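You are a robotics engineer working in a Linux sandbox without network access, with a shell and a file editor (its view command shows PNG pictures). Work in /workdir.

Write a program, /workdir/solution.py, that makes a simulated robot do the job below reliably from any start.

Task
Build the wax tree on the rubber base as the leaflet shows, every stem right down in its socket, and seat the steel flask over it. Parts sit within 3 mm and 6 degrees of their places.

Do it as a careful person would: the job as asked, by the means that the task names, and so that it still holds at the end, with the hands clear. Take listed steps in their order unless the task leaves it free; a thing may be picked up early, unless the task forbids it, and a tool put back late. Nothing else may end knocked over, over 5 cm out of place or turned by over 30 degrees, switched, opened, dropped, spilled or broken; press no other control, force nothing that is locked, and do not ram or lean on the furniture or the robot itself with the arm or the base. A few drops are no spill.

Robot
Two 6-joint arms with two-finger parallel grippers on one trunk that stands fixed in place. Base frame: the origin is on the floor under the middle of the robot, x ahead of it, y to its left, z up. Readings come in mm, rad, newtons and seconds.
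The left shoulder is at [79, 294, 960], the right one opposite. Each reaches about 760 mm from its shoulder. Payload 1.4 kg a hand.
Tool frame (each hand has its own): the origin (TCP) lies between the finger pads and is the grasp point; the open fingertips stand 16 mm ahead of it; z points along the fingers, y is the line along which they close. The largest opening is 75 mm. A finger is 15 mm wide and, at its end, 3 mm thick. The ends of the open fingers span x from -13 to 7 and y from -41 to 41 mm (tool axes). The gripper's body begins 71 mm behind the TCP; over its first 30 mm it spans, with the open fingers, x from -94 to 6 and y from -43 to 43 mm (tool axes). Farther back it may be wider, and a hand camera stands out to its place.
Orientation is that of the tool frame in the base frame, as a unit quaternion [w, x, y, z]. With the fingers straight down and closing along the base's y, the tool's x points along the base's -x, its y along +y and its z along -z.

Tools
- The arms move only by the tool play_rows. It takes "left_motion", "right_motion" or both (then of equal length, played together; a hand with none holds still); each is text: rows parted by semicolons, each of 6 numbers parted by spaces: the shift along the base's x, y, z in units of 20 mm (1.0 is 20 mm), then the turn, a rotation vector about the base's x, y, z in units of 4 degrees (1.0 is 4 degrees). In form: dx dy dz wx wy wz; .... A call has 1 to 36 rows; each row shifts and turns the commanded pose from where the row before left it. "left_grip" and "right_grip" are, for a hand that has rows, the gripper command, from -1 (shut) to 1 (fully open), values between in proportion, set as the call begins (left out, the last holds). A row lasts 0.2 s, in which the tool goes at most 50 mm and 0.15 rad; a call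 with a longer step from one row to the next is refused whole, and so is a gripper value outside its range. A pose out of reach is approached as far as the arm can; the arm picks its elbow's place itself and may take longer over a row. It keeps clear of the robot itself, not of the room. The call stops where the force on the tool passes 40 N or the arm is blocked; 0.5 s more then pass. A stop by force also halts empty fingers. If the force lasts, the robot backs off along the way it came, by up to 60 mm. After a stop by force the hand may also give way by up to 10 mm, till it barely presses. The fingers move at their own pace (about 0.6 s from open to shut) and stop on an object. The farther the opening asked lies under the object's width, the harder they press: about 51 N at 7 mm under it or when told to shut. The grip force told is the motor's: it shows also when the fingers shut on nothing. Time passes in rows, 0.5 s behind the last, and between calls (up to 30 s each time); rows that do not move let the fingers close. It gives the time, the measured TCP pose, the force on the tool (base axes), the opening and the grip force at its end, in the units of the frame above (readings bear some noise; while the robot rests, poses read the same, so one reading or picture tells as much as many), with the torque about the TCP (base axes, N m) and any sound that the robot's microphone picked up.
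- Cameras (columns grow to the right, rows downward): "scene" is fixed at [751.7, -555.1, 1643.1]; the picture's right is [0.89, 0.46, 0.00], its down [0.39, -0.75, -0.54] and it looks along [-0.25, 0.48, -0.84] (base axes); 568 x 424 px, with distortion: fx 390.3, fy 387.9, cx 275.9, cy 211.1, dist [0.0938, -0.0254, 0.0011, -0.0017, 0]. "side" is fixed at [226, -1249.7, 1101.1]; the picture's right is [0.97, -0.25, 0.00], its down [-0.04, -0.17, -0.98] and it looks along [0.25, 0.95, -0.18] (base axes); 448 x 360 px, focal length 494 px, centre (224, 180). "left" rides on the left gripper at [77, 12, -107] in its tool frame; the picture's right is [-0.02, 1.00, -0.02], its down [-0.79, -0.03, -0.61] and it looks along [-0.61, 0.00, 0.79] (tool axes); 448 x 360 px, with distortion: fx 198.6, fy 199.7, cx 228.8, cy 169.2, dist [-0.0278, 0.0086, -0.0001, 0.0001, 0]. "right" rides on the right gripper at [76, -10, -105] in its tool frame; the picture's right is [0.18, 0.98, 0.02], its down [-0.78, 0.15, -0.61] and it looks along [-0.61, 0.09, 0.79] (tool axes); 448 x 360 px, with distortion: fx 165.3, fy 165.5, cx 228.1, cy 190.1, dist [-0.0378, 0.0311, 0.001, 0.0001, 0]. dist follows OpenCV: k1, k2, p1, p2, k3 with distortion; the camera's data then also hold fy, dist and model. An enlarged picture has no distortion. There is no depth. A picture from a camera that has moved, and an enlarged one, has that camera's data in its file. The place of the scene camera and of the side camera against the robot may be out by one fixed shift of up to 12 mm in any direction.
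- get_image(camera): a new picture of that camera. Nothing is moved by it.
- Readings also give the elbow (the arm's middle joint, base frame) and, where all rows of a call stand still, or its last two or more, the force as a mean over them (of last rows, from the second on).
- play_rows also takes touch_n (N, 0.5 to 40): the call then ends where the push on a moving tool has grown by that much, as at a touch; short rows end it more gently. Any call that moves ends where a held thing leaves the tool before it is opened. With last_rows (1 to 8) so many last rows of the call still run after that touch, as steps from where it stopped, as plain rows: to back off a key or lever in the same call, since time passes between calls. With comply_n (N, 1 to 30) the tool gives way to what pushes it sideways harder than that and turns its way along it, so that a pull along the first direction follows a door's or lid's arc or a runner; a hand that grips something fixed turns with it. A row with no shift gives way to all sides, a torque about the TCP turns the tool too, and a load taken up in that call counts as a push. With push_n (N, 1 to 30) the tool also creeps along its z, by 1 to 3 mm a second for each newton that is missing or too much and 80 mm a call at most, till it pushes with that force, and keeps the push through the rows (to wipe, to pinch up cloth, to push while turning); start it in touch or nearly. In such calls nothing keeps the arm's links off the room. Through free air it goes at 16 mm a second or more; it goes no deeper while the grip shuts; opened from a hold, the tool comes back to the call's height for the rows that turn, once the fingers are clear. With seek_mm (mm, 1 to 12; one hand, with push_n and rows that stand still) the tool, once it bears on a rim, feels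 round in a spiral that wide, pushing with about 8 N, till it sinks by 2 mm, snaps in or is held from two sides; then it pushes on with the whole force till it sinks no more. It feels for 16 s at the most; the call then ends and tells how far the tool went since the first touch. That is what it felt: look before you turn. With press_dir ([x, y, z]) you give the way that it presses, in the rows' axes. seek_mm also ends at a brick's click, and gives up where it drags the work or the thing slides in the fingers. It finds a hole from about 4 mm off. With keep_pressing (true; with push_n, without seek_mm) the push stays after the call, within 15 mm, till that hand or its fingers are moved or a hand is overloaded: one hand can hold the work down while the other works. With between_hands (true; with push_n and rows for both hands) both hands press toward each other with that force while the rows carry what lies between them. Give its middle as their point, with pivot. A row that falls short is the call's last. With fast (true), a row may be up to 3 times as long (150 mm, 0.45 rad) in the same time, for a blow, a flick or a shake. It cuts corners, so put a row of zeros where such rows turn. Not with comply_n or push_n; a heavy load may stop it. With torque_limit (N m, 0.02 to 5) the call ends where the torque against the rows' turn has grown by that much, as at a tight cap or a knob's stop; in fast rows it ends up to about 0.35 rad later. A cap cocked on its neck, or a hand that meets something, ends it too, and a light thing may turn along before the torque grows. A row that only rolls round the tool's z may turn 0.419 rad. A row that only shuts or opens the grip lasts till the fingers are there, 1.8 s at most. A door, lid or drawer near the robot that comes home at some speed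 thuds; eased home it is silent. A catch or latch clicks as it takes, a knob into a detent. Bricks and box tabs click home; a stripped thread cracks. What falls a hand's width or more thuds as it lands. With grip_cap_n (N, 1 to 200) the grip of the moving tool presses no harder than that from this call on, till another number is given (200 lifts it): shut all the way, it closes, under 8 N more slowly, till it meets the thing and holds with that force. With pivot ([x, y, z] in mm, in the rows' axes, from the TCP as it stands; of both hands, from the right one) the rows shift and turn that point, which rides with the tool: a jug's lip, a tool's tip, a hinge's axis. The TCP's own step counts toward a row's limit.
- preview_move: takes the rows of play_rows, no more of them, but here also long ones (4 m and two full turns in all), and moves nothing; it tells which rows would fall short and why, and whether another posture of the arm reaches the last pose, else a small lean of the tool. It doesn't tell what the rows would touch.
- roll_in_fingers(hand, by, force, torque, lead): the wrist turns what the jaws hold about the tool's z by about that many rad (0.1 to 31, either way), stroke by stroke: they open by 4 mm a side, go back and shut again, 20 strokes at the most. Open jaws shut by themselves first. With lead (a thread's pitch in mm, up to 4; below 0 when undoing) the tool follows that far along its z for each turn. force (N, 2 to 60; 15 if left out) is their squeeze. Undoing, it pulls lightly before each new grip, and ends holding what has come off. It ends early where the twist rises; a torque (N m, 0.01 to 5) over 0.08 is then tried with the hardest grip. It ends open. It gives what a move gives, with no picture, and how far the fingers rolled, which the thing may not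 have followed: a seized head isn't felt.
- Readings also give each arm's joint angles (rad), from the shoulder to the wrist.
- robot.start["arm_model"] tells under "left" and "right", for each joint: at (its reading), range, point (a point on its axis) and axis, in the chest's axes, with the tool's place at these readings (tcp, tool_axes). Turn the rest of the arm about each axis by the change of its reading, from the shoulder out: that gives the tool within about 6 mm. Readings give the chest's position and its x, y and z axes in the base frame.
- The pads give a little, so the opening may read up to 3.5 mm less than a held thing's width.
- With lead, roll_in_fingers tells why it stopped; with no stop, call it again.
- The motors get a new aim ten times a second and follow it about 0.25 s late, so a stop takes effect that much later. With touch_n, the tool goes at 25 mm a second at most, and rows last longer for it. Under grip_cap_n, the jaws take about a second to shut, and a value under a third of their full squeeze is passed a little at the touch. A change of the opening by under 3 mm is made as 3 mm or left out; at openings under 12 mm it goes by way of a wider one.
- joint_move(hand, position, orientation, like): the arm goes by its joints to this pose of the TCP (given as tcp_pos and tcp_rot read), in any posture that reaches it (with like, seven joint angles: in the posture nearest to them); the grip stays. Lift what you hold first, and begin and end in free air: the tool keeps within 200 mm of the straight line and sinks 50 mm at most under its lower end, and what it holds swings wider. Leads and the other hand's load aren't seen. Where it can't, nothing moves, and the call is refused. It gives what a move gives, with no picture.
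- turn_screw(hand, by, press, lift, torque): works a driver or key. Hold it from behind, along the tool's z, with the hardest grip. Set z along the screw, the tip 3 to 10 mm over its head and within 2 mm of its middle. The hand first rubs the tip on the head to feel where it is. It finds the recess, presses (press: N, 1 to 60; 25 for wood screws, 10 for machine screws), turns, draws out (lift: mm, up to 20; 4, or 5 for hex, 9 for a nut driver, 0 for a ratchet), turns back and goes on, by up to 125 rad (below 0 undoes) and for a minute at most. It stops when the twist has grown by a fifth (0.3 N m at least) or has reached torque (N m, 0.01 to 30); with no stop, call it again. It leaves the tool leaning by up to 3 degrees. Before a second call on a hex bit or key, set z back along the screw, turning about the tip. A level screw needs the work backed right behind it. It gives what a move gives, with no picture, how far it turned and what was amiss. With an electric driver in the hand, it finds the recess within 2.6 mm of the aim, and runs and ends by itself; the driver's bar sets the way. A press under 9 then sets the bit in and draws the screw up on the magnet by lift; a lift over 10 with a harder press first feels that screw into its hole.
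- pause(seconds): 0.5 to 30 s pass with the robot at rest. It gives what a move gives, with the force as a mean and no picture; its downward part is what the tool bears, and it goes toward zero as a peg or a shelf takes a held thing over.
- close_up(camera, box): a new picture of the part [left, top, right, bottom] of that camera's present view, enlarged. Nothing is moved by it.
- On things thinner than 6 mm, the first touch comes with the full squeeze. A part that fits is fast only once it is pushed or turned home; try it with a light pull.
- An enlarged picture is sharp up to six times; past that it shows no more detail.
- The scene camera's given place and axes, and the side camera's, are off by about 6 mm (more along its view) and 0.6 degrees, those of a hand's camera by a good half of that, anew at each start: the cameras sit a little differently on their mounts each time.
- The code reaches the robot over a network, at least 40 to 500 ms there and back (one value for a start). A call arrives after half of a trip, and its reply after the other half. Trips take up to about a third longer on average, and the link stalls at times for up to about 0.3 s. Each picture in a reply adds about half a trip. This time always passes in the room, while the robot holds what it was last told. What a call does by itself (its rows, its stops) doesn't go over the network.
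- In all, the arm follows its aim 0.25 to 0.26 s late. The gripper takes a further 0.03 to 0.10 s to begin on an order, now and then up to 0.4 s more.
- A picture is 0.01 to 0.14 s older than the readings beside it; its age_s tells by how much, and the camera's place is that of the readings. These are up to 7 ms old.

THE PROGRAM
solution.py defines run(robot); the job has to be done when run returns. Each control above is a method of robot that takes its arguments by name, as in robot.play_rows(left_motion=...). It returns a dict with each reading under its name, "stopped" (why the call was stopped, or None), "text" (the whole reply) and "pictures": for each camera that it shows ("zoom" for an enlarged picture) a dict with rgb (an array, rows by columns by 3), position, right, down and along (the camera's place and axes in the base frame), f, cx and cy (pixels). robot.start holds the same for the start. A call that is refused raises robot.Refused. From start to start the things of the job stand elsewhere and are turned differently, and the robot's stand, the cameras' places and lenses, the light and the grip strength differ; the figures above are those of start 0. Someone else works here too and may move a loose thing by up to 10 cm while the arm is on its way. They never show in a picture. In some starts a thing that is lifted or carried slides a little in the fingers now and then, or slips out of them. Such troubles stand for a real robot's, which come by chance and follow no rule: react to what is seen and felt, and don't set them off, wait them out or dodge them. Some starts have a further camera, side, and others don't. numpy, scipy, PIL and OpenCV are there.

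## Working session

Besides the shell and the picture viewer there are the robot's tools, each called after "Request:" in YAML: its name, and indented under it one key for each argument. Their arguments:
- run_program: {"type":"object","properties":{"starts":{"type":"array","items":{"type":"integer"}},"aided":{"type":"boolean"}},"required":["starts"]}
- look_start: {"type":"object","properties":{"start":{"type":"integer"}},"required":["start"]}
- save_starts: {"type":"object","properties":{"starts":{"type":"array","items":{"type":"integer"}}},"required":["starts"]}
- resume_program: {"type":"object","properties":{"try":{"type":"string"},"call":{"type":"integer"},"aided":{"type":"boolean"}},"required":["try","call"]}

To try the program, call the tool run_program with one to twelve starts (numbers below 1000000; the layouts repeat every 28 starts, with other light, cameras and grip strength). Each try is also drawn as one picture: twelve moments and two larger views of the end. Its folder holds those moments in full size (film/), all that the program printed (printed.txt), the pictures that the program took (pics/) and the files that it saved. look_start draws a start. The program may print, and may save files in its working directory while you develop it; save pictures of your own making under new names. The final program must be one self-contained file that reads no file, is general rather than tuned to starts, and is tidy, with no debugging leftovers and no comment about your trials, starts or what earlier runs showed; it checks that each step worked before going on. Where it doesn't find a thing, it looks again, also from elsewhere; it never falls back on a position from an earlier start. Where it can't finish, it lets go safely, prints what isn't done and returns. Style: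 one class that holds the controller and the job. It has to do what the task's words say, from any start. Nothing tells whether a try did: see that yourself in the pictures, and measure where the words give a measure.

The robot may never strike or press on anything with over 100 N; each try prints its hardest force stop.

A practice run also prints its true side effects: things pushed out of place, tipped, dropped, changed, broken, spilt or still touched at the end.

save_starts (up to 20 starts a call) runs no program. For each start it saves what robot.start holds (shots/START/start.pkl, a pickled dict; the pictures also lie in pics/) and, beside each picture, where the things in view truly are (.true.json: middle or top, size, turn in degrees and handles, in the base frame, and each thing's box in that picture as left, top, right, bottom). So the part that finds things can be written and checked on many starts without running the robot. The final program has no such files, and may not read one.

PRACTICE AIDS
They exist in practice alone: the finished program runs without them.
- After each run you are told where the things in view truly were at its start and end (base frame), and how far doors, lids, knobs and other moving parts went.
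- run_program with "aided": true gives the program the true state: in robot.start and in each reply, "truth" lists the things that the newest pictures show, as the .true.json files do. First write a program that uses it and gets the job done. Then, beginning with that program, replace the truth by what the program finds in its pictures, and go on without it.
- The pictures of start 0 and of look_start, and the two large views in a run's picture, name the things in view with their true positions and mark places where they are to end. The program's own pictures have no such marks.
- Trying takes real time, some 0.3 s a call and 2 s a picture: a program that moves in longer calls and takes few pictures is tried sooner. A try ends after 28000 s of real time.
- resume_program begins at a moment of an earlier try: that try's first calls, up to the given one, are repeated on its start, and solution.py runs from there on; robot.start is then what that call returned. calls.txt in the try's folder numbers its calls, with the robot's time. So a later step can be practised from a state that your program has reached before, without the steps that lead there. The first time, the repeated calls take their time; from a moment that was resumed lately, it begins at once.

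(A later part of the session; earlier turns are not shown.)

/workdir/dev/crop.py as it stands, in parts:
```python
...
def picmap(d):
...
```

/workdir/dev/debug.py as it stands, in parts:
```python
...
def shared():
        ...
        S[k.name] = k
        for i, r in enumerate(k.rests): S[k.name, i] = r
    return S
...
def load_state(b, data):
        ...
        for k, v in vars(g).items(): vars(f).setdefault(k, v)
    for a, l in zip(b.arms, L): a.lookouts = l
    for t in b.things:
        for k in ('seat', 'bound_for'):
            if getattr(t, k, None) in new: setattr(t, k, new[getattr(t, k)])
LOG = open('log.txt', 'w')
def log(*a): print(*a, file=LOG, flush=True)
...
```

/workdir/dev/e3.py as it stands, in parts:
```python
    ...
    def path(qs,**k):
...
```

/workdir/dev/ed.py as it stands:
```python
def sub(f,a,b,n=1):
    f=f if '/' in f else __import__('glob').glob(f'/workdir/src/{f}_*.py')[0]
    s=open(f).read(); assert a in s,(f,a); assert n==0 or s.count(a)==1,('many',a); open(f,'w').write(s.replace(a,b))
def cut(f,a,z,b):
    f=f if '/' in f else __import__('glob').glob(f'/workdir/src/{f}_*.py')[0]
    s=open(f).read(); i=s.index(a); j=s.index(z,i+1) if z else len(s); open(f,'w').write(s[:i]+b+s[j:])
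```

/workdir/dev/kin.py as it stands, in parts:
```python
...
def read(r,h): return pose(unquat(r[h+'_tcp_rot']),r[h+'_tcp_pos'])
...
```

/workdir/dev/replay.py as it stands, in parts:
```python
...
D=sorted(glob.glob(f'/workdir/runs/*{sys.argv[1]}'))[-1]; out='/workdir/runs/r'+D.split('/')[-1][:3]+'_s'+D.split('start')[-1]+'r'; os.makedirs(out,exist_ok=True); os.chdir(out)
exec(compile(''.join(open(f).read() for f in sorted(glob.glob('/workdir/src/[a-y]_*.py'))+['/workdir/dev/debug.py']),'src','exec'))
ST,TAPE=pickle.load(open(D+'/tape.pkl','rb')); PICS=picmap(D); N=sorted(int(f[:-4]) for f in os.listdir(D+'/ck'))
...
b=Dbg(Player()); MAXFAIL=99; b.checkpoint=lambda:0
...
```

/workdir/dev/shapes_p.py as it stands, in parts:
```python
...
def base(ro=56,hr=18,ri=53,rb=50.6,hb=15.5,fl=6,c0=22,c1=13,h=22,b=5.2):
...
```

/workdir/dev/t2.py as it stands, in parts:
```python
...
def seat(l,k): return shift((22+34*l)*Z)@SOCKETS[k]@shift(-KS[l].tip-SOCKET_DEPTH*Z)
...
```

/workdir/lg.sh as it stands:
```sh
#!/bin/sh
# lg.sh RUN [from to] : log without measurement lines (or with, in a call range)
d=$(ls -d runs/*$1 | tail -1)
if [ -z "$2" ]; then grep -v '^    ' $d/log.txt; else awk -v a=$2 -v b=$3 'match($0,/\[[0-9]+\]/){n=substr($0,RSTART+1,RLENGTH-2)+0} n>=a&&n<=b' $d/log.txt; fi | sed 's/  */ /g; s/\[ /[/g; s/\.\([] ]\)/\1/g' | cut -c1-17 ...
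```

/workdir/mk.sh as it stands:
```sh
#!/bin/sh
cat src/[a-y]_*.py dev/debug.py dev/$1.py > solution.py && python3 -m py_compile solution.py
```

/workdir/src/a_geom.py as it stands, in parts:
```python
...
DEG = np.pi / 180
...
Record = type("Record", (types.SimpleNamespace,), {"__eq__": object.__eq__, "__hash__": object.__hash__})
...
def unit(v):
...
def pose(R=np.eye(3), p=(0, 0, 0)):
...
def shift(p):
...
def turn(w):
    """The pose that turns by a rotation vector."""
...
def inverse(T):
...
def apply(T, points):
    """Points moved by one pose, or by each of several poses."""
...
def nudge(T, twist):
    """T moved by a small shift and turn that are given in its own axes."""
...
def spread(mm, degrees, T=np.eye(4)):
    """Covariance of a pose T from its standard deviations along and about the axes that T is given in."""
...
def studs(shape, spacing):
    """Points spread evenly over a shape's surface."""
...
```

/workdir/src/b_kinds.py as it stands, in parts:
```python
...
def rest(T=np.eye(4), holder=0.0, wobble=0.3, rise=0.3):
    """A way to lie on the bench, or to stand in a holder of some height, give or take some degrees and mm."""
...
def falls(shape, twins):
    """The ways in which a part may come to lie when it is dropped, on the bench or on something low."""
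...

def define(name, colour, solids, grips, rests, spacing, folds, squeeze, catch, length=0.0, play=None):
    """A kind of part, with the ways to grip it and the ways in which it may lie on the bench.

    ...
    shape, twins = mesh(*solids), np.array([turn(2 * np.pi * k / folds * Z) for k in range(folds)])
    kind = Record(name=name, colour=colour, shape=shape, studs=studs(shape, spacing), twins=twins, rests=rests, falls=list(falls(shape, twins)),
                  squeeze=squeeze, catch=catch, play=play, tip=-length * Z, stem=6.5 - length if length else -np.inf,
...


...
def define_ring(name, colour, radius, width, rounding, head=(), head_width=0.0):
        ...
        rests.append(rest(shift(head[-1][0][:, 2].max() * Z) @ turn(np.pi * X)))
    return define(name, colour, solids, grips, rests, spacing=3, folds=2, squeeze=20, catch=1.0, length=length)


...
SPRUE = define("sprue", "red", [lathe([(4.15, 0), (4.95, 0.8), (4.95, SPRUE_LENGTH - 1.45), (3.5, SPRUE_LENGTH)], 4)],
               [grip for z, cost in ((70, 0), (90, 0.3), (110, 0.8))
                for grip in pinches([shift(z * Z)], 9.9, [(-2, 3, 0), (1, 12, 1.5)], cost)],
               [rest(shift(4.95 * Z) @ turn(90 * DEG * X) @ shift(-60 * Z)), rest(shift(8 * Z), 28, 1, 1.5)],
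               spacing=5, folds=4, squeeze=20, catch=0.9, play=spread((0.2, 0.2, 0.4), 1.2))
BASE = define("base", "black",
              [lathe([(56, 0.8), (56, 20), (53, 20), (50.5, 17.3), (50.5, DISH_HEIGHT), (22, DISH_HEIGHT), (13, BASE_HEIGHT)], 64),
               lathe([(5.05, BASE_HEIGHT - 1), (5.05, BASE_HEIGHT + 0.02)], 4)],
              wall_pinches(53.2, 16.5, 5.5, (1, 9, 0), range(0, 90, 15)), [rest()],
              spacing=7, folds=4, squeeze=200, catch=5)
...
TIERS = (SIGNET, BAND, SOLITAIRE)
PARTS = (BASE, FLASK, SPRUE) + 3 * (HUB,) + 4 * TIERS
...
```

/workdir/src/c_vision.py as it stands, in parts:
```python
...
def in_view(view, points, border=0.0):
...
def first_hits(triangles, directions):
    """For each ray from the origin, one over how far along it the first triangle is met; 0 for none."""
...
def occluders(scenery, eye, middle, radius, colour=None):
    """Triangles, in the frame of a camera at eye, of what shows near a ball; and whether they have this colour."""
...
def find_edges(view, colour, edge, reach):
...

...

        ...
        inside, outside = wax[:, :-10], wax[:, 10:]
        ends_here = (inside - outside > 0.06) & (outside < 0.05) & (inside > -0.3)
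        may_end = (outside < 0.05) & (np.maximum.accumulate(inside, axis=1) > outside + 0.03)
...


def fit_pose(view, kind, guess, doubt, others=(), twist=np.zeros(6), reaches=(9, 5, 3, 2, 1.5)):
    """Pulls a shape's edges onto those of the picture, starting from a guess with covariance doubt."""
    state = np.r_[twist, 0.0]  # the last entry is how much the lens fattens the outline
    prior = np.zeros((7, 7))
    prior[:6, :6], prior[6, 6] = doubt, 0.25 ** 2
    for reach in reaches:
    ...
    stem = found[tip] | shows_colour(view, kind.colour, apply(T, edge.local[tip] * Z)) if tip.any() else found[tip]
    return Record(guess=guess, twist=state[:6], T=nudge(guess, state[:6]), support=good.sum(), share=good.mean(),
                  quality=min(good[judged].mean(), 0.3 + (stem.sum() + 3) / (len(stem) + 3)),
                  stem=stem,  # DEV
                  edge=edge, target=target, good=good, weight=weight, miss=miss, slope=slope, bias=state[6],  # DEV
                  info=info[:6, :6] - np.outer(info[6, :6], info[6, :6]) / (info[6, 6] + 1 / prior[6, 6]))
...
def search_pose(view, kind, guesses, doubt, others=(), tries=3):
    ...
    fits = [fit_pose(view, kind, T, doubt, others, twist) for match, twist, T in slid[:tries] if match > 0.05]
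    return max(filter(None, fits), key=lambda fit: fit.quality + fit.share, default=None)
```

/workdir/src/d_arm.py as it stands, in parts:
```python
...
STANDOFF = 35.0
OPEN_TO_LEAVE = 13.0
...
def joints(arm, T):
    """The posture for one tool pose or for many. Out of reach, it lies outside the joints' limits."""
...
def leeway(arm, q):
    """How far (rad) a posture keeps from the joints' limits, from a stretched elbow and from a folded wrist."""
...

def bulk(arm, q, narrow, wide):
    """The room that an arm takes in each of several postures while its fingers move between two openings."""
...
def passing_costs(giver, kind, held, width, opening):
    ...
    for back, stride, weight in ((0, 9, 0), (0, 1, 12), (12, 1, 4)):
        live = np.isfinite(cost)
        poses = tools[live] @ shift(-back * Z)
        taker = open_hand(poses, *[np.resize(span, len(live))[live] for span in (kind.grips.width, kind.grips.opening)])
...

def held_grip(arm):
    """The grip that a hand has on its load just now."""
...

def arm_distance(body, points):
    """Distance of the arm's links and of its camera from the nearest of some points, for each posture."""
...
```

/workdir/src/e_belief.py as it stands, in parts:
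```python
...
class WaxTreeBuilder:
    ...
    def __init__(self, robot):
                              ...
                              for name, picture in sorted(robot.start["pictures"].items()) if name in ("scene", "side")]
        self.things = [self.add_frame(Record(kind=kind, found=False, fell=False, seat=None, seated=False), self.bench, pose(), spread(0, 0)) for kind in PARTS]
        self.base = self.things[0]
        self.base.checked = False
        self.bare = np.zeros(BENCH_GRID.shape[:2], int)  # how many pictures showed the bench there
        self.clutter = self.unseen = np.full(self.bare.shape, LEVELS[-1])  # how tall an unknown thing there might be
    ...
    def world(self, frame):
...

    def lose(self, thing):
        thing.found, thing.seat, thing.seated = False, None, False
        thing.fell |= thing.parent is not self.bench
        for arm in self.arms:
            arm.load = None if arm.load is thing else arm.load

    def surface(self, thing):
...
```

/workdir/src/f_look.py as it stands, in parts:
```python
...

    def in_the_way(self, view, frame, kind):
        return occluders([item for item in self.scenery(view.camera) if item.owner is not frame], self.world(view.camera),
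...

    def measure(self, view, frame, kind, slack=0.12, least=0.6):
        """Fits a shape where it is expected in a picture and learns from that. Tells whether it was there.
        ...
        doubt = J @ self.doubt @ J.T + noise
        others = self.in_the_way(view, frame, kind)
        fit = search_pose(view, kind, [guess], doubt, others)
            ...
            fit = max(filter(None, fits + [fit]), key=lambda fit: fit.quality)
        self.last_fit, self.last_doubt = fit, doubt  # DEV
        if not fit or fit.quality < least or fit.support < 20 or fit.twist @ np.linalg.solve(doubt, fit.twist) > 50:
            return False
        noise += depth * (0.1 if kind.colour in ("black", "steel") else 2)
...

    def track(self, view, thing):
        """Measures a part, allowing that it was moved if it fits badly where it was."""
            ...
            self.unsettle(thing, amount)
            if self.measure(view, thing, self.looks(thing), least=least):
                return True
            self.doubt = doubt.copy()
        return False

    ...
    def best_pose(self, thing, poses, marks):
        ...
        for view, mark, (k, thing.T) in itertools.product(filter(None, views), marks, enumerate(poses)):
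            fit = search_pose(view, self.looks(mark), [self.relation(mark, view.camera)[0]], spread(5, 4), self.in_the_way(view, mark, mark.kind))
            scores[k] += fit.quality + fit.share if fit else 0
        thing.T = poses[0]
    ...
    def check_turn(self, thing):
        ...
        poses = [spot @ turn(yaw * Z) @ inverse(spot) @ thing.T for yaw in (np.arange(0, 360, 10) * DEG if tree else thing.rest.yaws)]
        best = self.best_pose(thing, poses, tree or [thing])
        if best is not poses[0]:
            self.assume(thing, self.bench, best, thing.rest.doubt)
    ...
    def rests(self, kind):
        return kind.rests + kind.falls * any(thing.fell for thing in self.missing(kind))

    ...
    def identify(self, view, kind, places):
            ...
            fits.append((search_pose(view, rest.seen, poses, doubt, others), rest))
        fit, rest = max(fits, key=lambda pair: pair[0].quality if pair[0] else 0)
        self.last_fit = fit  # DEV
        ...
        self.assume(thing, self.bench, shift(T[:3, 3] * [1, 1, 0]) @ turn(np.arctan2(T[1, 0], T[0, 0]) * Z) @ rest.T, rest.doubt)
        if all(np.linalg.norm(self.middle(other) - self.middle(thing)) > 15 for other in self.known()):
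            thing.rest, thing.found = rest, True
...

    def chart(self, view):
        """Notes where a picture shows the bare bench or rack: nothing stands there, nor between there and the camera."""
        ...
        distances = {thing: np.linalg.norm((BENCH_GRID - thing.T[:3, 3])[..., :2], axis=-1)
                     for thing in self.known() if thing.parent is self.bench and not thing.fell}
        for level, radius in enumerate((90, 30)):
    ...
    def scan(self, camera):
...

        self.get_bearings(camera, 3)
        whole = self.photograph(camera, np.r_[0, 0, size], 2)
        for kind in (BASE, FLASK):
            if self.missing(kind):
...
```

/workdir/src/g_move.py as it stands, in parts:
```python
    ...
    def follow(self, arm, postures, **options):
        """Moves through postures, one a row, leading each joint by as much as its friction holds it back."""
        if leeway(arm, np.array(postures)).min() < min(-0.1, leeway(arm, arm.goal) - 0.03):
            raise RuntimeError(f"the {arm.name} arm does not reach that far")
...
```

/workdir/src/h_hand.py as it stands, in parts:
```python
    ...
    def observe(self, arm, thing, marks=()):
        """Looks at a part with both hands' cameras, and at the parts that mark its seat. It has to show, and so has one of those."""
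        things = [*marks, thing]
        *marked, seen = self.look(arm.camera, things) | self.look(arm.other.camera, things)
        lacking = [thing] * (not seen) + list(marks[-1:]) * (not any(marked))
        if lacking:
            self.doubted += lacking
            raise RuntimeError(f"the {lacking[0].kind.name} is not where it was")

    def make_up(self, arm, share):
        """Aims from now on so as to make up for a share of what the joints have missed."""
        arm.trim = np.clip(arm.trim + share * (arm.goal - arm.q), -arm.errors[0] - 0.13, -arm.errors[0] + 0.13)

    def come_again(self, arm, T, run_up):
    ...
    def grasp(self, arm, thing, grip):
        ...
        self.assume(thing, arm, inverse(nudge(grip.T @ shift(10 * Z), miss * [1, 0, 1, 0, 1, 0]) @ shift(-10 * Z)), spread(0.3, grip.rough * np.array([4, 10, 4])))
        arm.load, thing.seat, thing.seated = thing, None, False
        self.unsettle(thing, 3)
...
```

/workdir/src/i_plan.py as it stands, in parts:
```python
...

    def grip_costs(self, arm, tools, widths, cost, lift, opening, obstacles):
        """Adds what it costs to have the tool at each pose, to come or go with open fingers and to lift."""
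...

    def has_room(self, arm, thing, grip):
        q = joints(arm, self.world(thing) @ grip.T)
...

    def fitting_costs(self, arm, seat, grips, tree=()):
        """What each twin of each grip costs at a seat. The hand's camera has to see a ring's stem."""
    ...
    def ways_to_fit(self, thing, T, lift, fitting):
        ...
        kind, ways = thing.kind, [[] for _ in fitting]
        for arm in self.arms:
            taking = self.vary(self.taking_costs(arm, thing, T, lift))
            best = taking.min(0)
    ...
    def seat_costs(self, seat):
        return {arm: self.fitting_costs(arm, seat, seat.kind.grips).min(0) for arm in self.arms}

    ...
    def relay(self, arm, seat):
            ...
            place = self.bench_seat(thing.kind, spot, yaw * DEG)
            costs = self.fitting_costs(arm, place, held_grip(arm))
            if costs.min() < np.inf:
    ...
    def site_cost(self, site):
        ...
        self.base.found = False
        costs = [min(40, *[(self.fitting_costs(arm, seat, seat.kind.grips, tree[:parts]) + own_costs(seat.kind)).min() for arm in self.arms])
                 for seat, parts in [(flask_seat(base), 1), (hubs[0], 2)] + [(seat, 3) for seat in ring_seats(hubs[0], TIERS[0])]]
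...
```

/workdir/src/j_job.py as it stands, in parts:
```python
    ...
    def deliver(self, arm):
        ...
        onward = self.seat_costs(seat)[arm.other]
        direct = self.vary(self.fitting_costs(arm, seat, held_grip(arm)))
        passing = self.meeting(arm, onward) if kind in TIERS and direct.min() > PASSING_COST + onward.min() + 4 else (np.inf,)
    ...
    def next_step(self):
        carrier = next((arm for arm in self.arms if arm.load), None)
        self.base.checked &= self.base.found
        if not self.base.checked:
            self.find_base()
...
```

View /workdir/start0/pics/000_scene.png

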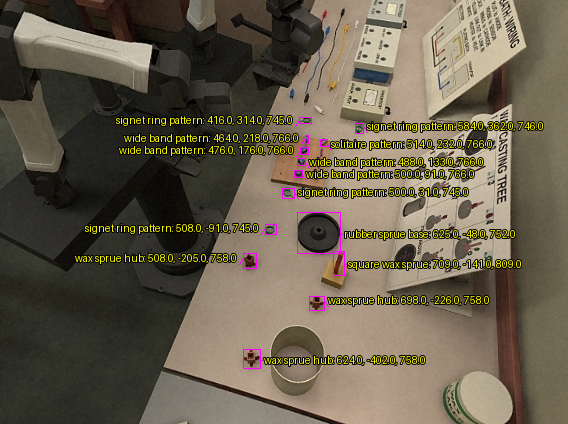

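```bash
cd /workdir && cp -r src src_030 && cat > /tmp/e1.py <<'EOF'
exec(open('/workdir/dev/ed.py').read())
# --- reach check
sub('d','''def bulk(arm, q, narrow, wide):''','''def overreach(arm, q):
    """How far (rad) the worst of some postures lies beyond the joints' limits."""
    return np.maximum(arm.limits[0] - q, q - arm.limits[1]).max()


def bulk(arm, q, narrow, wide):''')
sub('g','if leeway(arm, np.array(postures)).min() < min(-0.1, leeway(arm, arm.goal) - 0.03):','if overreach(arm, np.array(postures)) > max(0.07, overreach(arm, arm.goal) + 0.03):')
# --- rings on their rim
sub('b','def define(name, colour, solids, grips, rests, spacing, folds, squeeze, catch, length=0.0, play=None):','def define(name, colour, solids, grips, rests, spacing, folds, squeeze, catch, length=0.0, play=None, rolls=()):')
sub('b','falls=list(falls(shape, twins)),','falls=[*falls(shape, twins), *rolls],')
sub('b','''    return define(name, colour, solids, grips, rests, spacing=3, folds=2, squeeze=20, catch=1.0, length=length)''',
'''    rolls = [rest(shift((radius + 7) * Z) @ turn(angle * DEG * Y), wobble=10, rise=8) for angle in range(90, 181, 30)]
    return define(name, colour, solids, grips, rests, spacing=3, folds=2, squeeze=20, catch=1.0, length=length, rolls=rolls)''')
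# --- stem verdict
cut('c','''    return Record(guess=guess, twist=state[:6]''','''                  edge=edge, target''','''    body, stem_share = np.sum(good & judged & ~tip) / max(np.sum(judged & ~tip), 1), (stem.sum() + 3) / (len(stem) + 3)
    quality = min(good[judged].mean(), 0.3 + stem_share)
    proof = int(stem.sum() >= 6 and stem_share > 0.55) - int(len(stem) >= 12 and stem_share < 0.45 and body > 0.72)
    return Record(guess=guess, twist=state[:6], T=nudge(guess, state[:6]), support=good.sum(), quality=quality, proof=proof,
                  score=quality + good.mean() + 0.15 * proof,
                  stem=stem,  # DEV
''')
sub('c','''    """Pulls a shape's edges onto those of the picture, starting from a guess with covariance doubt."""''','''    """Pulls a shape's edges onto those of the picture, starting from a guess with covariance doubt.

    The fit's proof is 1 if a ring's stem shows where it should, and -1 if only the rest of the ring does.
    """''')
sub('c','key=lambda fit: fit.quality + fit.share, default=None','key=lambda fit: fit.score, default=None')
sub('f','scores[k] += fit.quality + fit.share if fit else 0','scores[k] += fit.score if fit else 0')
cut('f','    def in_the_way(','    def measure(','''    def in_the_way(self, camera, frame, kind):
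        return occluders([item for item in self.scenery(camera) if item.owner is not frame], self.world(camera),
                         apply(self.world(frame), kind.shape.middle), kind.shape.radius + 5, kind.colour)

    def shown(self, camera, thing):
        """The share of a part that is in a camera's view, with nothing known in front of it."""
        points = apply(self.relation(thing, camera)[0], thing.kind.studs)
        hidden = [first_hits(triangles, points) > 1 for triangles, _ in self.in_the_way(camera, thing, thing.kind)]
        return np.mean(in_view(camera.lens, points, 0.01) & ~np.any(hidden, axis=0))

''')
sub('f','self.in_the_way(view, frame, kind)','self.in_the_way(view.camera, frame, kind)')
sub('f','self.in_the_way(view, mark, mark.kind)','self.in_the_way(view.camera, mark, mark.kind)')
sub('f','''        self.last_fit, self.last_doubt = fit, doubt  # DEV
''','''        self.last_fit, self.last_doubt = fit, doubt  # DEV
        frame.proof = fit.proof if fit else 0
''')
sub('f','''            if self.measure(view, thing, self.looks(thing), least=least):
                return True
''','''            if self.measure(view, thing, self.looks(thing), least=least):
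                thing.sure |= self.is_new_side(view.camera, thing)
                return True
''')
sub('f','''    def track(self, view, thing):''','''    def is_new_side(self, camera, thing):
        """Whether a camera sees a part from another side than the one that it was found from."""
        return unit(self.world(camera)[:3, 3] - self.middle(thing)) @ unit(thing.witness - self.middle(thing)) < np.cos(15 * DEG)

    def track(self, view, thing):''')
cut('h','''        """Looks at a part with both hands' cameras''','''        if lacking:''','''        """Looks at a part with both hands' cameras, and at the parts that mark its seat.

        One of those has to show, and so has the part, unless the hand holds it where it is hidden in the tree.
        """
        seen, proof = np.zeros(len(marks) + 1, bool), 0
        for camera in (arm.camera, arm.other.camera):
            thing.proof = 0
            seen |= self.look(camera, [*marks, thing])
            proof += thing.proof
        hidden = marks and arm.load and not seen[-1] and all(self.shown(watcher.camera, thing) < 0.25 for watcher in self.arms)
        lacking = [thing] * (proof < 0 or not (seen[-1] or hidden)) + list(marks[-1:]) * (not seen[:-1].any())
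''')
sub('f','''        best = self.best_pose(thing, poses, tree or [thing])
''','''        if thing.kind in TIERS and thing.rest in thing.kind.falls:
            poses += [thing.T @ turn(angle * DEG * Y) for angle in range(15, 360, 15)]
        best = self.best_pose(thing, poses, tree or [thing])
''')
# --- second witness
sub('e','Record(kind=kind, found=False, fell=False, seat=None, seated=False), self.bench, pose(), spread(0, 0)) for kind in PARTS]','''Record(kind=kind, found=False, sure=False, checked=False, handled=False, seat=None, seated=False),
                                      self.bench, pose(), spread(0, 0)) for kind in PARTS]''')
sub('e','''        self.base.checked = False
''','''        self.mistakes = []  # what looked like a part from one side only
''')
cut('e','    def lose(','        for arm in self.arms:\n            arm.load = None','''    def lose(self, thing):
        if thing.found and not thing.sure:
            self.mistakes.append(Record(kind=thing.kind, witness=thing.witness, place=self.middle(thing)))
        thing.found = thing.sure = thing.checked = thing.seated = False
        thing.seat = None
''')
sub('h','arm.load, thing.seat, thing.seated = thing, None, False','arm.load, thing.seat, thing.seated, thing.handled = thing, None, False, True')
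sub('j','''        self.base.checked &= self.base.found
''','')
sub('f','''        return kind.rests + kind.falls * any(thing.fell for thing in self.missing(kind))''','''        """The ways in which a missing part may lie. The sprue stands in its holder till it is handled."""
        return kind.rests + kind.falls if any(thing.handled for thing in self.missing(kind)) else kind.rests[kind is SPRUE:]''')
sub('f','fit, rest = max(fits, key=lambda pair: pair[0].quality if pair[0] else 0)','fit, rest = max(fits, key=lambda pair: pair[0].quality + 0.07 * pair[0].proof if pair[0] else 0)')
cut('f','        if all(np.linalg.norm(self.middle(other)','    def chart(','''        taken = [self.middle(other) for other in self.known()]
        taken += [mistake.place for mistake in self.mistakes if mistake.kind is kind and np.linalg.norm(mistake.witness - eye[:3, 3]) < 40]
        if all(np.linalg.norm(place - self.middle(thing)) > 15 for place in taken):
            thing.rest, thing.witness, thing.found = rest, eye[:3, 3], True
            thing.found = self.measure(view, thing, rest.seen)
        return thing.found

    def cross_check(self, camera):
        """Looks at the parts that have shown from one side only. One that should show from here too, but does not, was a mistake."""
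        for thing in self.known():
            near = np.linalg.norm(self.relation(thing, camera)[0][:3, 3]) < 3.2 * camera.lens.f
            if not thing.sure and near and self.is_new_side(camera, thing) and self.shown(camera, thing) > 0.75 and not self.look(camera, [thing])[0]:
                log("MISTAKE", thing.kind.name, self.middle(thing).round())  # DEV
                self.lose(thing)

''')
sub('f','if thing.parent is self.bench and not thing.fell}','if thing.parent is self.bench and thing.sure and thing.rest in thing.kind.rests}')
sub('f','''        self.get_bearings(camera, 3)
        whole''','''        self.get_bearings(camera, 3)
        self.cross_check(camera)
        whole''')
EOF
python3 /tmp/e1.py && ./mk.sh x6 && ./lg.sh 030_start32 | tail -60 | cut -c1-130
```

```text
TROUBLE [773] the wide band is not where it was
 ck [773]
 turn 2.45 0 2.45 1.81
 direct 12.1 passing inf
INSERT wide band right [0.12 0.57 0.81]
 fit [782] [-3.1 1 29 ] [-0.2 -0.5 -0.4] F [3 0 1] lag [0.7 0.8 1.4]
 fit [785] [-1.8 0.1 10.7] [-0.5 -0.3 -0.1] F [-0 1 0] lag [1 0.4 -1.8]
 fit [788] [0.1 1.3 9.6] [1.8 -1.3 0.2] F [0 1 1] lag [-0 0.6 -0.2]
 fit [791] [-0.4 -0.5 10.1] [-0 -1.9 1 ] F [-0 0 -0] lag [0.4 -0.6 -0.4]
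TROUBLE [794] the wide band is not where it was
 ck [794]
 turn 3.53 2 3.65 2.28
 direct 13.8 passing inf
INSERT wide band right [0.14 0.55 0.82]
 fit [802] [-0 -2 29.6] [0.9 -0.6 -1.4] F [-2 -0 0] lag [0.1 -0.8 -0.4]
 fit [805] [0.6 1.4 8.4] [2.1 -1.1 0.4] F [0 -0 1] lag [0.4 0.6 1.2]
 fit [808] [0.8 0.5 10.1] [-0.4 0.2 -0.2] F [-1 0 2] lag [-0.9 0.7 -0.1]
 fit [811] [1.2 1 8.3] [0.5 -0.1 0.3] F [-1 -0 0] lag [-0.3 0.8 1.7]
 fit [814] [-0.5 -0.5 9.7] [0.5 -0.1 -0.4] F [-1 1 0] lag [0.5 -0.3 -0.3]
 fit [817] [-0.1 -0.6 8.8] [-1.8 -2.6 -0.4] F [2 2 5] lag [-3 -2 -5.7]
 fit [821] [-0.3 0.9 2.1] [-1.6 2.6 1.3] F [-0 -0 0] lag [0.2 -1.1 -0.1]
 fit [825] [-1.4 -4.6 10 ] [-1 1.3 0 ] F [-0 0 1] lag [-0 -0.9 -0.6]
 fit [828] [-0.8 -0.7 8.9] [-0.3 0.2 0.2] F [-1 -0 1] lag [0.4 -0.6 -0.7]
 fit [831] [0.4 1.7 10.1] [2 0.5 -0.3] F [1 0 0] lag [-0.2 0.7 0.3]
 fit [834] [0.3 -1.4 9.2] [-0.7 -0.2 -0.3] F [1 1 1] lag [-0 -0.9 0.4]
 fit [837] [0.1 0.7 8.2] [0.5 -0.1 0.2] F [0 0 1] lag [0.6 0.4 1.1]
 fit [840] [0.1 0.5 3.9] [1.3 -1 -0.8] F [0 0 1] lag [-0.3 0.9 -0.4]
TROUBLE [843] the wide band is not where it was
 ck [843]
 turn 3.62 0 3.62 2.39
 direct 12.8 passing inf
INSERT wide band right [0.13 0.56 0.82]
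 fit [852] [0.7 -1 32.7] [0.5 -0.5 -0.5] F [-2 0 0] lag [-1.2 -0 -2.7]
 fit [855] [-0.2 0.4 7 ] [0.6 0.1 -0.6] F [0 0 1] lag [1.5 0.6 2.1]
 fit [858] [0.1 0.2 2 ] [1.3 -0.7 -1.6] F [1 0 1] lag [0.9 1.1 2.3]
TROUBLE [861] the wide band is not where it was
 ck [861]
 turn 3.33 0 3.33 2.17
 direct 10.7 passing inf
INSERT wide band right [0.1 0.57 0.82]
 fit [869] [0.7 1.4 26.3] [-1 1.2 1.3] F [3 0 0] lag [1.1 0.9 3.6]
 fit [872] [0.5 1.9 10.4] [1.1 -0.2 1 ] F [0 1 1] lag [-0.8 1.1 -0.4]
 fit [875] [0.4 -0.8 9.6] [0.4 -2.5 2.5] F [-0 -0 1] lag [0.3 -1.2 -0.4]
 fit [878] [-0.6 1.1 9.6] [0.6 1.7 0.6] F [-0 -0 1] lag [0.3 1 0 ]
 fit [881] [-0.5 -1.1 9.4] [-1.7 -0.3 -0.6] F [-1 0 1] lag [0.2 -0.5 -2.1]
 fit [884] [-0.7 1.3 8.5] [0.5 0 -0.2] F [-1 1 0] lag [1.4 1 0.4]
 fit [887] [-1 -2.4 10.3] [-1.1 0.7 -0.9] F [0 -0 1] lag [0.4 -1.7 -0.8]
 fit [890] [1 0.9 9.9] [0.4 0 -0.1] F [-1 1 1] lag [-1.1 0.9 0.3]
 fit [893] [0.3 2 9.1] [0.4 0.6 -0.4] F [-1 1 0] lag [-0.2 1.7 1 ]
 fit [896] [-0.2 -0.3 9.1] [-0.3 -0.3 -0.2] F [-1 0 1] lag [0.4 -0.5 0 ]
 fit [899] [-0.4 0.3 3.1] [-2.5 0.1 1.2] F [-0 0 1] lag [1 -1.7 -1.3]
TROUBLE [902] the wide band is not where it was
 ck [902]
Traceback (most recent call last):
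 File "solution.py", line 2058, in run
 File "solution.py", line 2066, in main
 File "solution.py", line 1951, in build
 File "solution.py", line 2021, in checkpoint
KeyError: 'gave up'
```

```bash
cd /workdir && ./lg.sh 030_start32 790 794; ./lg.sh 030_start32 839 843; python3 dev/film.py 030_start32 3 1 793-794 842-843 860-861; cat dev/crop.py
```

```text
 [790] right hub q0.84 n289 s0/0 m2 [0.3 -1 3.3 0 -0 -0.1]
 [790] right wide b q0.76 n26 s0/0 m0* [-0.3 0.1 0.3 -1.5 0.7 0.9]
 [791] left hub q0.81 n361 s0/0 m0 [-0.9 0.7 0.7 -0 -0 0 ]
 [791] left wide b q0.83 n40 s25/25 m1* [-0.9 1.1 1.4 2.4 -2.9 -0.1]
 fit [791] [-0.4 -0.5 10.1] [-0 -1.9 1 ] F [-0 0 -0] lag [0.4 -0.6 -0.4]
 [793] right hub q0.86 n300 s0/0 m5 [0.8 -1.6 3.1 0.2 0.1 -2.3]
 [793] right wide b - NO 
 [794] left hub q0.87 n329 s0/0 m0 [-0.2 0 0.1 0 -0.1 -0.2]
 [794] left wide b - NO 
TROUBLE [794] the wide band is not where it was
 ck [794]
 turn 3.53 2 3.65 2.28
 [839] right hub q0.85 n297 s0/0 m2 [0.1 -1.2 2.6 -0.2 -0.2 1.2]
 [839] right wide b - NO 
 [840] left hub q0.86 n346 s0/0 m0 [0.8 -0.5 -0.7 -0 0.1 0.1]
 [840] left wide b q0.87 n33 s9/9 m1 [-0.4 0.7 0.8 0.1 -1 0.1]
 fit [840] [0.1 0.5 3.9] [1.3 -1 -0.8] F [0 0 1] lag [-0.3 0.9 -0.4]
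 [842] right hub q0.81 n297 s0/0 m3 [0.6 0.2 2.9 -0 0.3 0.9]
 [842] right wide b - NO 
 [843] left hub q0.86 n334 s0/0 m1 [0.9 -1.1 -0.7 0 0 -0.1]
 [843] left wide b - NO 
TROUBLE [843] the wide band is not where it was
 ck [843]
 turn 3.62 0 3.62 2.39
/workdir/runs/030_start32 6
import sys,glob,cv2,numpy as np
sys.path.insert(0,'/workdir/dev')
from mont import mont
def picmap(d):
    import pickle; calls=[n+1 for n,t in enumerate(pickle.load(open(d+'/tape.pkl','rb'))[1]) if t[0]=='close_up']
    return dict(zip(calls,sorted(glob.glob(d+'/pics/*_zoom.png'),key=lambda f:int(f.split('/')[-1].split('_')[0]))))
if __name__=='__main__':
  # crop.py RUN cols gamma n:cx,cy,r ...   (n = call number)
  d=sorted(glob.glob(f'/workdir/runs/*{sys.argv[1]}'))[-1]; ims=[]; L=[]; M=picmap(d)
  for a in sys.argv[4:]:
    n,*b=a.split(':'); im=cv2.imread(M[int(n)])
    if b:
        x,y,r=map(int,b[0].split(',')); im=cv2.getRectSubPix(im,(2*r,2*r),(x,y)); im=cv2.resize(im,(440,440),interpolation=cv2.INTER_CUBIC)
    ims.append((255*(im/255)**float(sys.argv[3])).astype(np.uint8)); L.append(n)
  mont(ims,int(sys.argv[2]),'/workdir/v/a.png',1,L)
```

View /workdir/v/a.png

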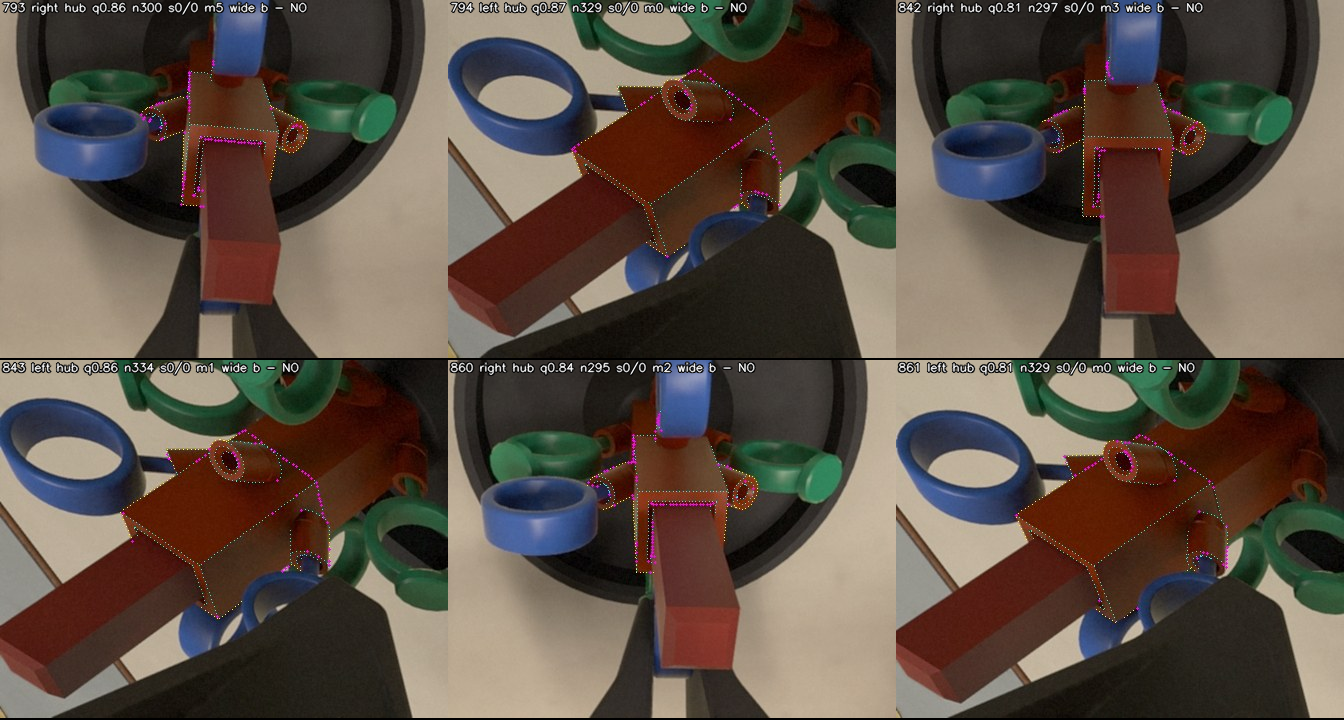

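```bash
cd /workdir && grep -n "TROUBLE" runs/030_start32/log.txt | head; grep -c " NO" runs/030_start32/log.txt; for s in 29 32 34 35 36 37 39 41; do echo -n "$s: "; grep -E "^      \[" runs/030_start$s/log.txt | awk '{k=$3; n[k]++; if ($0~/ NO/ && $0~/ q0/) b[k]++; if ($0~/- NO/) h[k]++} END{for(k in n) printf "%s %d/%d/%d  ",k,b[k],h[k],n[k]; print ""}'; done; grep "wide b q.* NO" runs/030_start32/log.txt | cut -c7-60 | head -30
```

```text
784:TROUBLE [681] the wide band is not where it was
804:TROUBLE [702] the wide band is not where it was
888:TROUBLE [773] the wide band is not where it was
919:TROUBLE [794] the wide band is not where it was
995:TROUBLE [843] the wide band is not where it was
1021:TROUBLE [861] the wide band is not where it was
1087:TROUBLE [902] the wide band is not where it was
66
29: solita 0/1/12  finger 1/0/26  flask 0/0/7  base 1/0/89  hub 13/6/224  sprue 3/5/110  wide 19/13/137  signet 3/4/143  
32: solita 0/1/6  finger 0/0/24  flask 0/3/7  base 0/1/55  hub 1/4/235  sprue 1/4/66  wide 23/17/154  signet 6/5/167  
34: finger 0/0/24  flask 0/1/8  base 5/0/202  hub 0/0/8  sprue 1/0/204  signet 0/0/1  
35: solita 0/2/3  finger 0/0/22  flask 0/0/5  base 2/0/18  hub 0/0/8  sprue 1/4/5  wide 0/3/4  signet 0/1/2  
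36: solita 0/0/95  finger 1/0/23  flask 0/2/32  base 6/1/173  hub 4/5/315  wide 1/0/88  sprue 0/7/178  signet 2/4/196  
37: solita 2/0/97  finger 0/0/23  flask 0/1/40  base 0/4/80  hub 1/3/305  wide 3/3/110  sprue 0/7/87  signet 1/5/161  
39: solita 0/0/78  finger 0/0/22  flask 1/0/28  base 0/1/69  hub 1/0/289  wide 0/0/84  sprue 2/5/77  signet 3/1/164  
41: solita 0/1/1  finger 0/0/22  flask 0/0/4  base 0/0/48  hub 1/0/198  sprue 0/2/62  wide 4/21/131  signet 0/1/132  
[632] right wide b q0.56 n101 s0/0 m1 NO [-0.7 -2.1 -0
[678] left wide b q0.51 n77 s0/0 m1 NO [-3.   3.5  1.3
[680] right wide b q0.54 n104 s0/0 m2 NO [-0.7  0.   0
[681] left wide b q0.47 n66 s0/0 m1 NO [-2.5  2.9  1.1
[684] left wide b q0.48 n47 s0/0 m2 NO [-0.4  2.6  0.3
[701] right wide b q0.58 n111 s0/0 m4 NO [-4.1  0.1 -1
[702] left wide b q0.43 n63 s0/0 m2 NO [-0.7  0.8  0.6
[705] left wide b q0.51 n74 s0/0 m2 NO [-0.8  0.3 -0.6
[736] right wide b q0.75 n13 s0/0 m0 NO [-0.4  0.1  0.
[759] left wide b q0.57 n126 s0/0 m1 NO [-3.3  3.8  1.
[762] left wide b q0.50 n78 s0/0 m1 NO [-2.6  3.1  1.2
[770] left wide b q0.15 n20 s6/6 m0 NO [ 0.8  0.  -0.6
[772] right wide b q0.79 n18 s0/0 m1 NO [-0.3  0.1  0.
[778] left wide b q0.21 n25 s0/7 m4 NO [ 1.3  2.7 -3.4
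[804] right wide b q0.62 n15 s0/0 m1 NO [-0.2  0.1 -1.
[810] right wide b q0.73 n16 s0/0 m0 NO [ 0.   0.  -0.
[813] right wide b q0.52 n28 s0/0 m3 NO [-0.3 -0.7 -0.
[816] right wide b q0.55 n16 s0/0 m0 NO [ 0.   0.  -0.
[820] right wide b q0.57 n13 s0/0 m0 NO [-0.1  0.  -0.
[836] right wide b q0.78 n19 s0/0 m0 NO [-0.1  0.1  0.
[854] right wide b q0.46 n15 s0/0 m1 NO [ 0.3  0.1 -0.
[883] right wide b q0.46 n17 s0/0 m2 NO [-0.6  0.3  0.
[889] right wide b q0.68 n19 s0/0 m2 NO [-0.8  0.3  1.
```

```bash
cd /workdir && python3 dev/film.py 030_start32 3 1 680-681 759-759 && python3 - <<'EOF'
import sys,cv2,numpy as np
sys.path.insert(0,'/workdir/dev'); from crop import picmap
M=picmap('/workdir/runs/030_start32')
im=cv2.GaussianBlur(cv2.imread(M[759]),(0,0),0.7)[...,::-1]
print(im[150:215:6,224])
EOF
```

```text
/workdir/runs/030_start32 3
[[ 10  10  16]
 [ 10   8  12]
 [ 13  11  13]
 [ 21  20  24]
 [ 51  46  44]
 [ 48  45  43]
 [ 89  65  43]
 [ 98  71  48]
 [110  80  53]
 [108  78  51]
 [112  81  52]]
```

View /workdir/v/a.png

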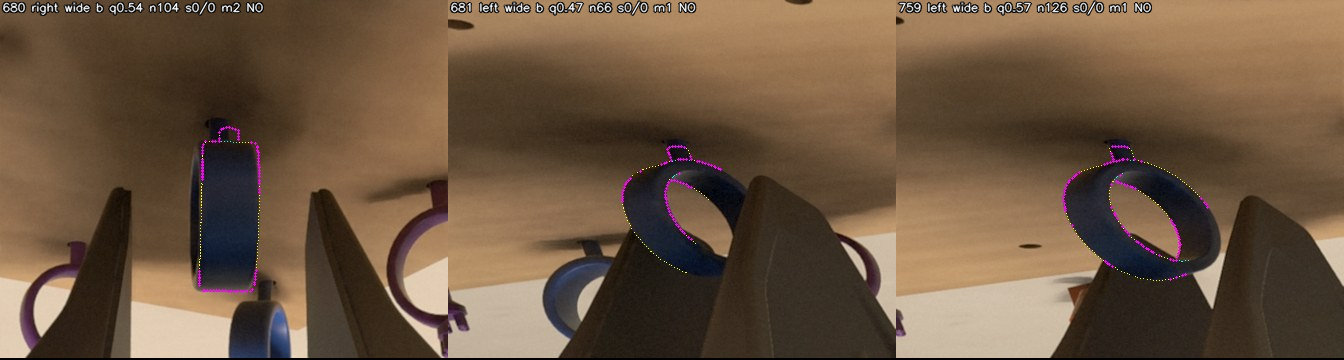

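```bash
cd /workdir && export OMP_NUM_THREADS=1 OPENBLAS_NUM_THREADS=1 && cat > /tmp/e2.py <<'EOF'
exec(open('/workdir/dev/ed.py').read())
sub('c','(outside < 0.05) & (inside > -0.3)','(outside < 0.05) & (inside + 0.6 * np.maximum(inside - outside - 0.1, 0) > -0.3)')
# hysteresis
cut('i','    def grip_costs(','    def has_room(','''    def grip_costs(self, arm, tools, widths, cost, lift, opening, obstacles, held=False):
        """Adds what it costs to have the tool at each pose, to come or go with open fingers and to lift.

        A grip that is held already may do with smaller margins than one that is still to be chosen.
        """
        stages = joints(arm, np.array([tools, tools @ shift(-STANDOFF * Z), shift(lift) @ tools]))
        spare = leeway(arm, stages).min(0)
        cost = cost + np.where(spare > 0.02 - 0.06 * held, 0.25 / np.maximum(spare, 0.02), np.inf)
        for q, weight in zip(stages, (10, 5, 3)):
            live = np.isfinite(cost)
            if live.any():
                spans = [np.broadcast_to(span, live.shape)[live] for span in (widths, widths + opening)]
                room, dip = self.clearance(bulk(arm, q[live], *spans), obstacles)
                cost[live] += np.where(room > 1 - 1.5 * held, weight / np.clip(room, 1, 25), np.inf) + np.minimum(np.sqrt(dip), 8)
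        return cost

''')
cut('i','    def fitting_costs(','        live = np.isfinite(cost)\n        if kind in TIERS','''    def fitting_costs(self, arm, seat, tree=(), held=False):
        """What each twin of each grip, or of the grip that is held, costs at a seat. The hand's camera has to see a ring's stem."""
        kind, T = seat.kind, self.world(seat.parent) @ seat.T
        grips = Record(T=inverse(arm.load.T)[None], width=arm.width, rough=arm.grip.rough) if held else kind.grips
        tools, ousted = T @ kind.twins[:, None] @ grips.T, [thing for thing in self.things if thing.seat is seat or thing.kind is kind is BASE]
        obstacles = self.obstacles(*ousted) + [apply(item.T, studs(item.shape, 5)) for item in tree]
        if seat.parent is self.bench:
            return self.grip_costs(arm, tools, grips.width, 0, 25 * Z, OPEN_TO_LEAVE, obstacles, held)
        cost = self.grip_costs(arm, tools, grips.width, np.where(grips.rough, np.inf, 0), (seat.clear + 22) * T[:3, 2], OPEN_TO_LEAVE, obstacles, held)
''')
cut('d','def held_grip(','def arm_distance(','')
sub('i','self.fitting_costs(arm, seat, seat.kind.grips).min(0)','self.fitting_costs(arm, seat).min(0)')
sub('i','self.fitting_costs(arm, place, held_grip(arm))','self.fitting_costs(arm, place, held=True)')
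sub('i','self.fitting_costs(arm, seat, seat.kind.grips, tree[:parts])','self.fitting_costs(arm, seat, tree[:parts])')
sub('j','self.fitting_costs(arm, seat, held_grip(arm))','self.fitting_costs(arm, seat, held=True)')
sub('/workdir/dev/debug.py','''    for a, l in zip(b.arms, L)''','''    for t in b.things:
        if not hasattr(t, 'witness'): t.witness, t.sure = np.zeros(3), t.found
    for a, l in zip(b.arms, L)''')
sub('/workdir/dev/debug.py','enumerate(k.rests)','enumerate(k.rests+k.falls)')
EOF
python3 /tmp/e2.py && ./mk.sh x6 && (time python3 dev/replay.py 030_start32 all) 2>&1 | tail -4 & 
cd /workdir; sleep 3; export OMP_NUM_THREADS=1 OPENBLAS_NUM_THREADS=1; python3 dev/replay.py 030_start29 all; wait; for s in 29 32; do echo -n "$s: "; grep -E "^      \[" runs/r030_s${s}r/log.txt | awk '{k=$3; n[k]++; if ($0~/ NO/ && $0~/ q0/) b[k]++; if ($0~/- NO/) h[k]++} END{for(k in n) printf "%s %d/%d/%d  ",k,b[k],h[k],n[k]; print ""}'; grep TROUBLE runs/r030_s${s}r/log.txt | tr '\n' ';'; done;  grep "wide b q.* NO" runs/r030_s32r/log.txt | cut -c7-60 | head
```

```text
real	1m52.647s
user	1m48.034s
sys	0m2.679s
/workdir/runs/r030_s29r
29: finger 0/0/3  solita 0/1/6  flask 0/0/1  base 1/0/83  hub 6/1/178  wide 8/10/100  sprue 4/2/92  signet 1/3/133  
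TROUBLE [274] the signet ring is not where it was;TROUBLE off tape 284;TROUBLE off tape 583;TROUBLE [741] no clear way for the left arm;TROUBLE [751] a wide band was missing;TROUBLE [759] the wide band is not where it was;TROUBLE [774] the wide band is not where it was;TROUBLE off tape 835;TROUBLE off tape 924;TROUBLE [945] the wide band is not where it was;TROUBLE [961] the wide band is not where it was;TROUBLE off tape 961;32: finger 1/0/2  solita 0/1/4  flask 0/2/3  base 0/0/50  hub 1/2/198  wide 8/9/104  sprue 1/3/61  signet 5/3/158  
TROUBLE off tape 254;TROUBLE [545] the signet ring is not where it was;TROUBLE off tape 633;TROUBLE off tape 681;TROUBLE off tape 703;TROUBLE off tape 711;TROUBLE off tape 744;TROUBLE off tape 762;TROUBLE off tape 774;TROUBLE [794] the wide band is not where it was;TROUBLE off tape 818;TROUBLE [861] the wide band is not where it was;TROUBLE off tape 882;TROUBLE off tape 902;[677] right wide b q0.59 n108 s0/0 m1 NO [-1.8 -0.6 -1
[680] right wide b q0.51 n73 s0/0 m5 NO [ 6.9  0.4 -3.
[736] right wide b q0.67 n12 s0/0 m0 NO [-0.  -0.1 -0.
[742] right wide b q0.50 n20 s0/0 m1 NO [-0.4 -0.4 -0.
[770] left wide b q0.45 n17 s6/6 m1 NO [-0.3 -0.3  0.7
[778] left wide b q0.25 n28 s2/6 m3 NO [ 1.3  2.6 -3.2
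[816] right wide b q0.83 n15 s0/0 m1 NO [-0.   0.1 -0.
[854] right wide b q0.61 n16 s0/0 m0 NO [ 0.1 -0.   0.
```

```bash
cd /workdir && ./lg.sh r030_s29r 271 274;  ./lg.sh r030_s32r 541 545; ./lg.sh r030_s32r 793 794; python3 dev/film.py r030_s29r 2 1 273-274; cp v/a.png v/b.png; python3 dev/film.py r030_s32r 3 1 544-545 680-680; python3 - <<'EOF'
import cv2,numpy as np
a,b=cv2.imread('/workdir/v/a.png'),cv2.imread('/workdir/v/b.png')
b=np.pad(b,((0,0),(0,a.shape[1]-b.shape[1]),(0,0)))
cv2.imwrite('/workdir/v/a.png',np.vstack([b,a]))
EOF
```

```text
 [271] right signet q0.79 n134 s20/20 m1* [-1.5 -0.4 -1.8 0.5 -0.8 1.1]
 dock [271] 0 [1 -2.9 -34.8] [-1 -0 -2] F [-0 -0 0]
 [273] left signet - NO 
 [274] right signet - NO 
TROUBLE [274] the signet ring is not where it was
 ck [274]
SEARCH signet ring
 [541] right signet q0.84 n200 s1/1 m2 [0.2 1.1 1.8 0.3 0 0.9]
 [542] left signet q0.92 n430 s9/9 m3 [-0.1 3.2 2.2 -0.2 0 -0.1]
 dock [542] 0 [4.7 -4.3 -35.2] [1 1 0] F [-0 0 1]
 [544] right signet q0.68 n246 s6/21 m1** [0.5 -1.5 1.7 -0 -0 -0.3]
 [545] left signet - NO 
TROUBLE [545] the signet ring is not where it was
 [793] right hub q0.85 n292 s0/0 m15 [0.9 -1.5 3.2 0.2 -0.1 -1.9]
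 [793] right wide b - NO 
 [794] left hub q0.83 n323 s0/0 m0* [-0.7 0.5 0.6 0.2 0.3 -1.9]
 [794] left wide b - NO 
TROUBLE [794] the wide band is not where it was
 ck [794]
 turn 3.96 0 3.96 2.26
/workdir/runs/r030_s29r 2
/workdir/runs/r030_s32r 3
```

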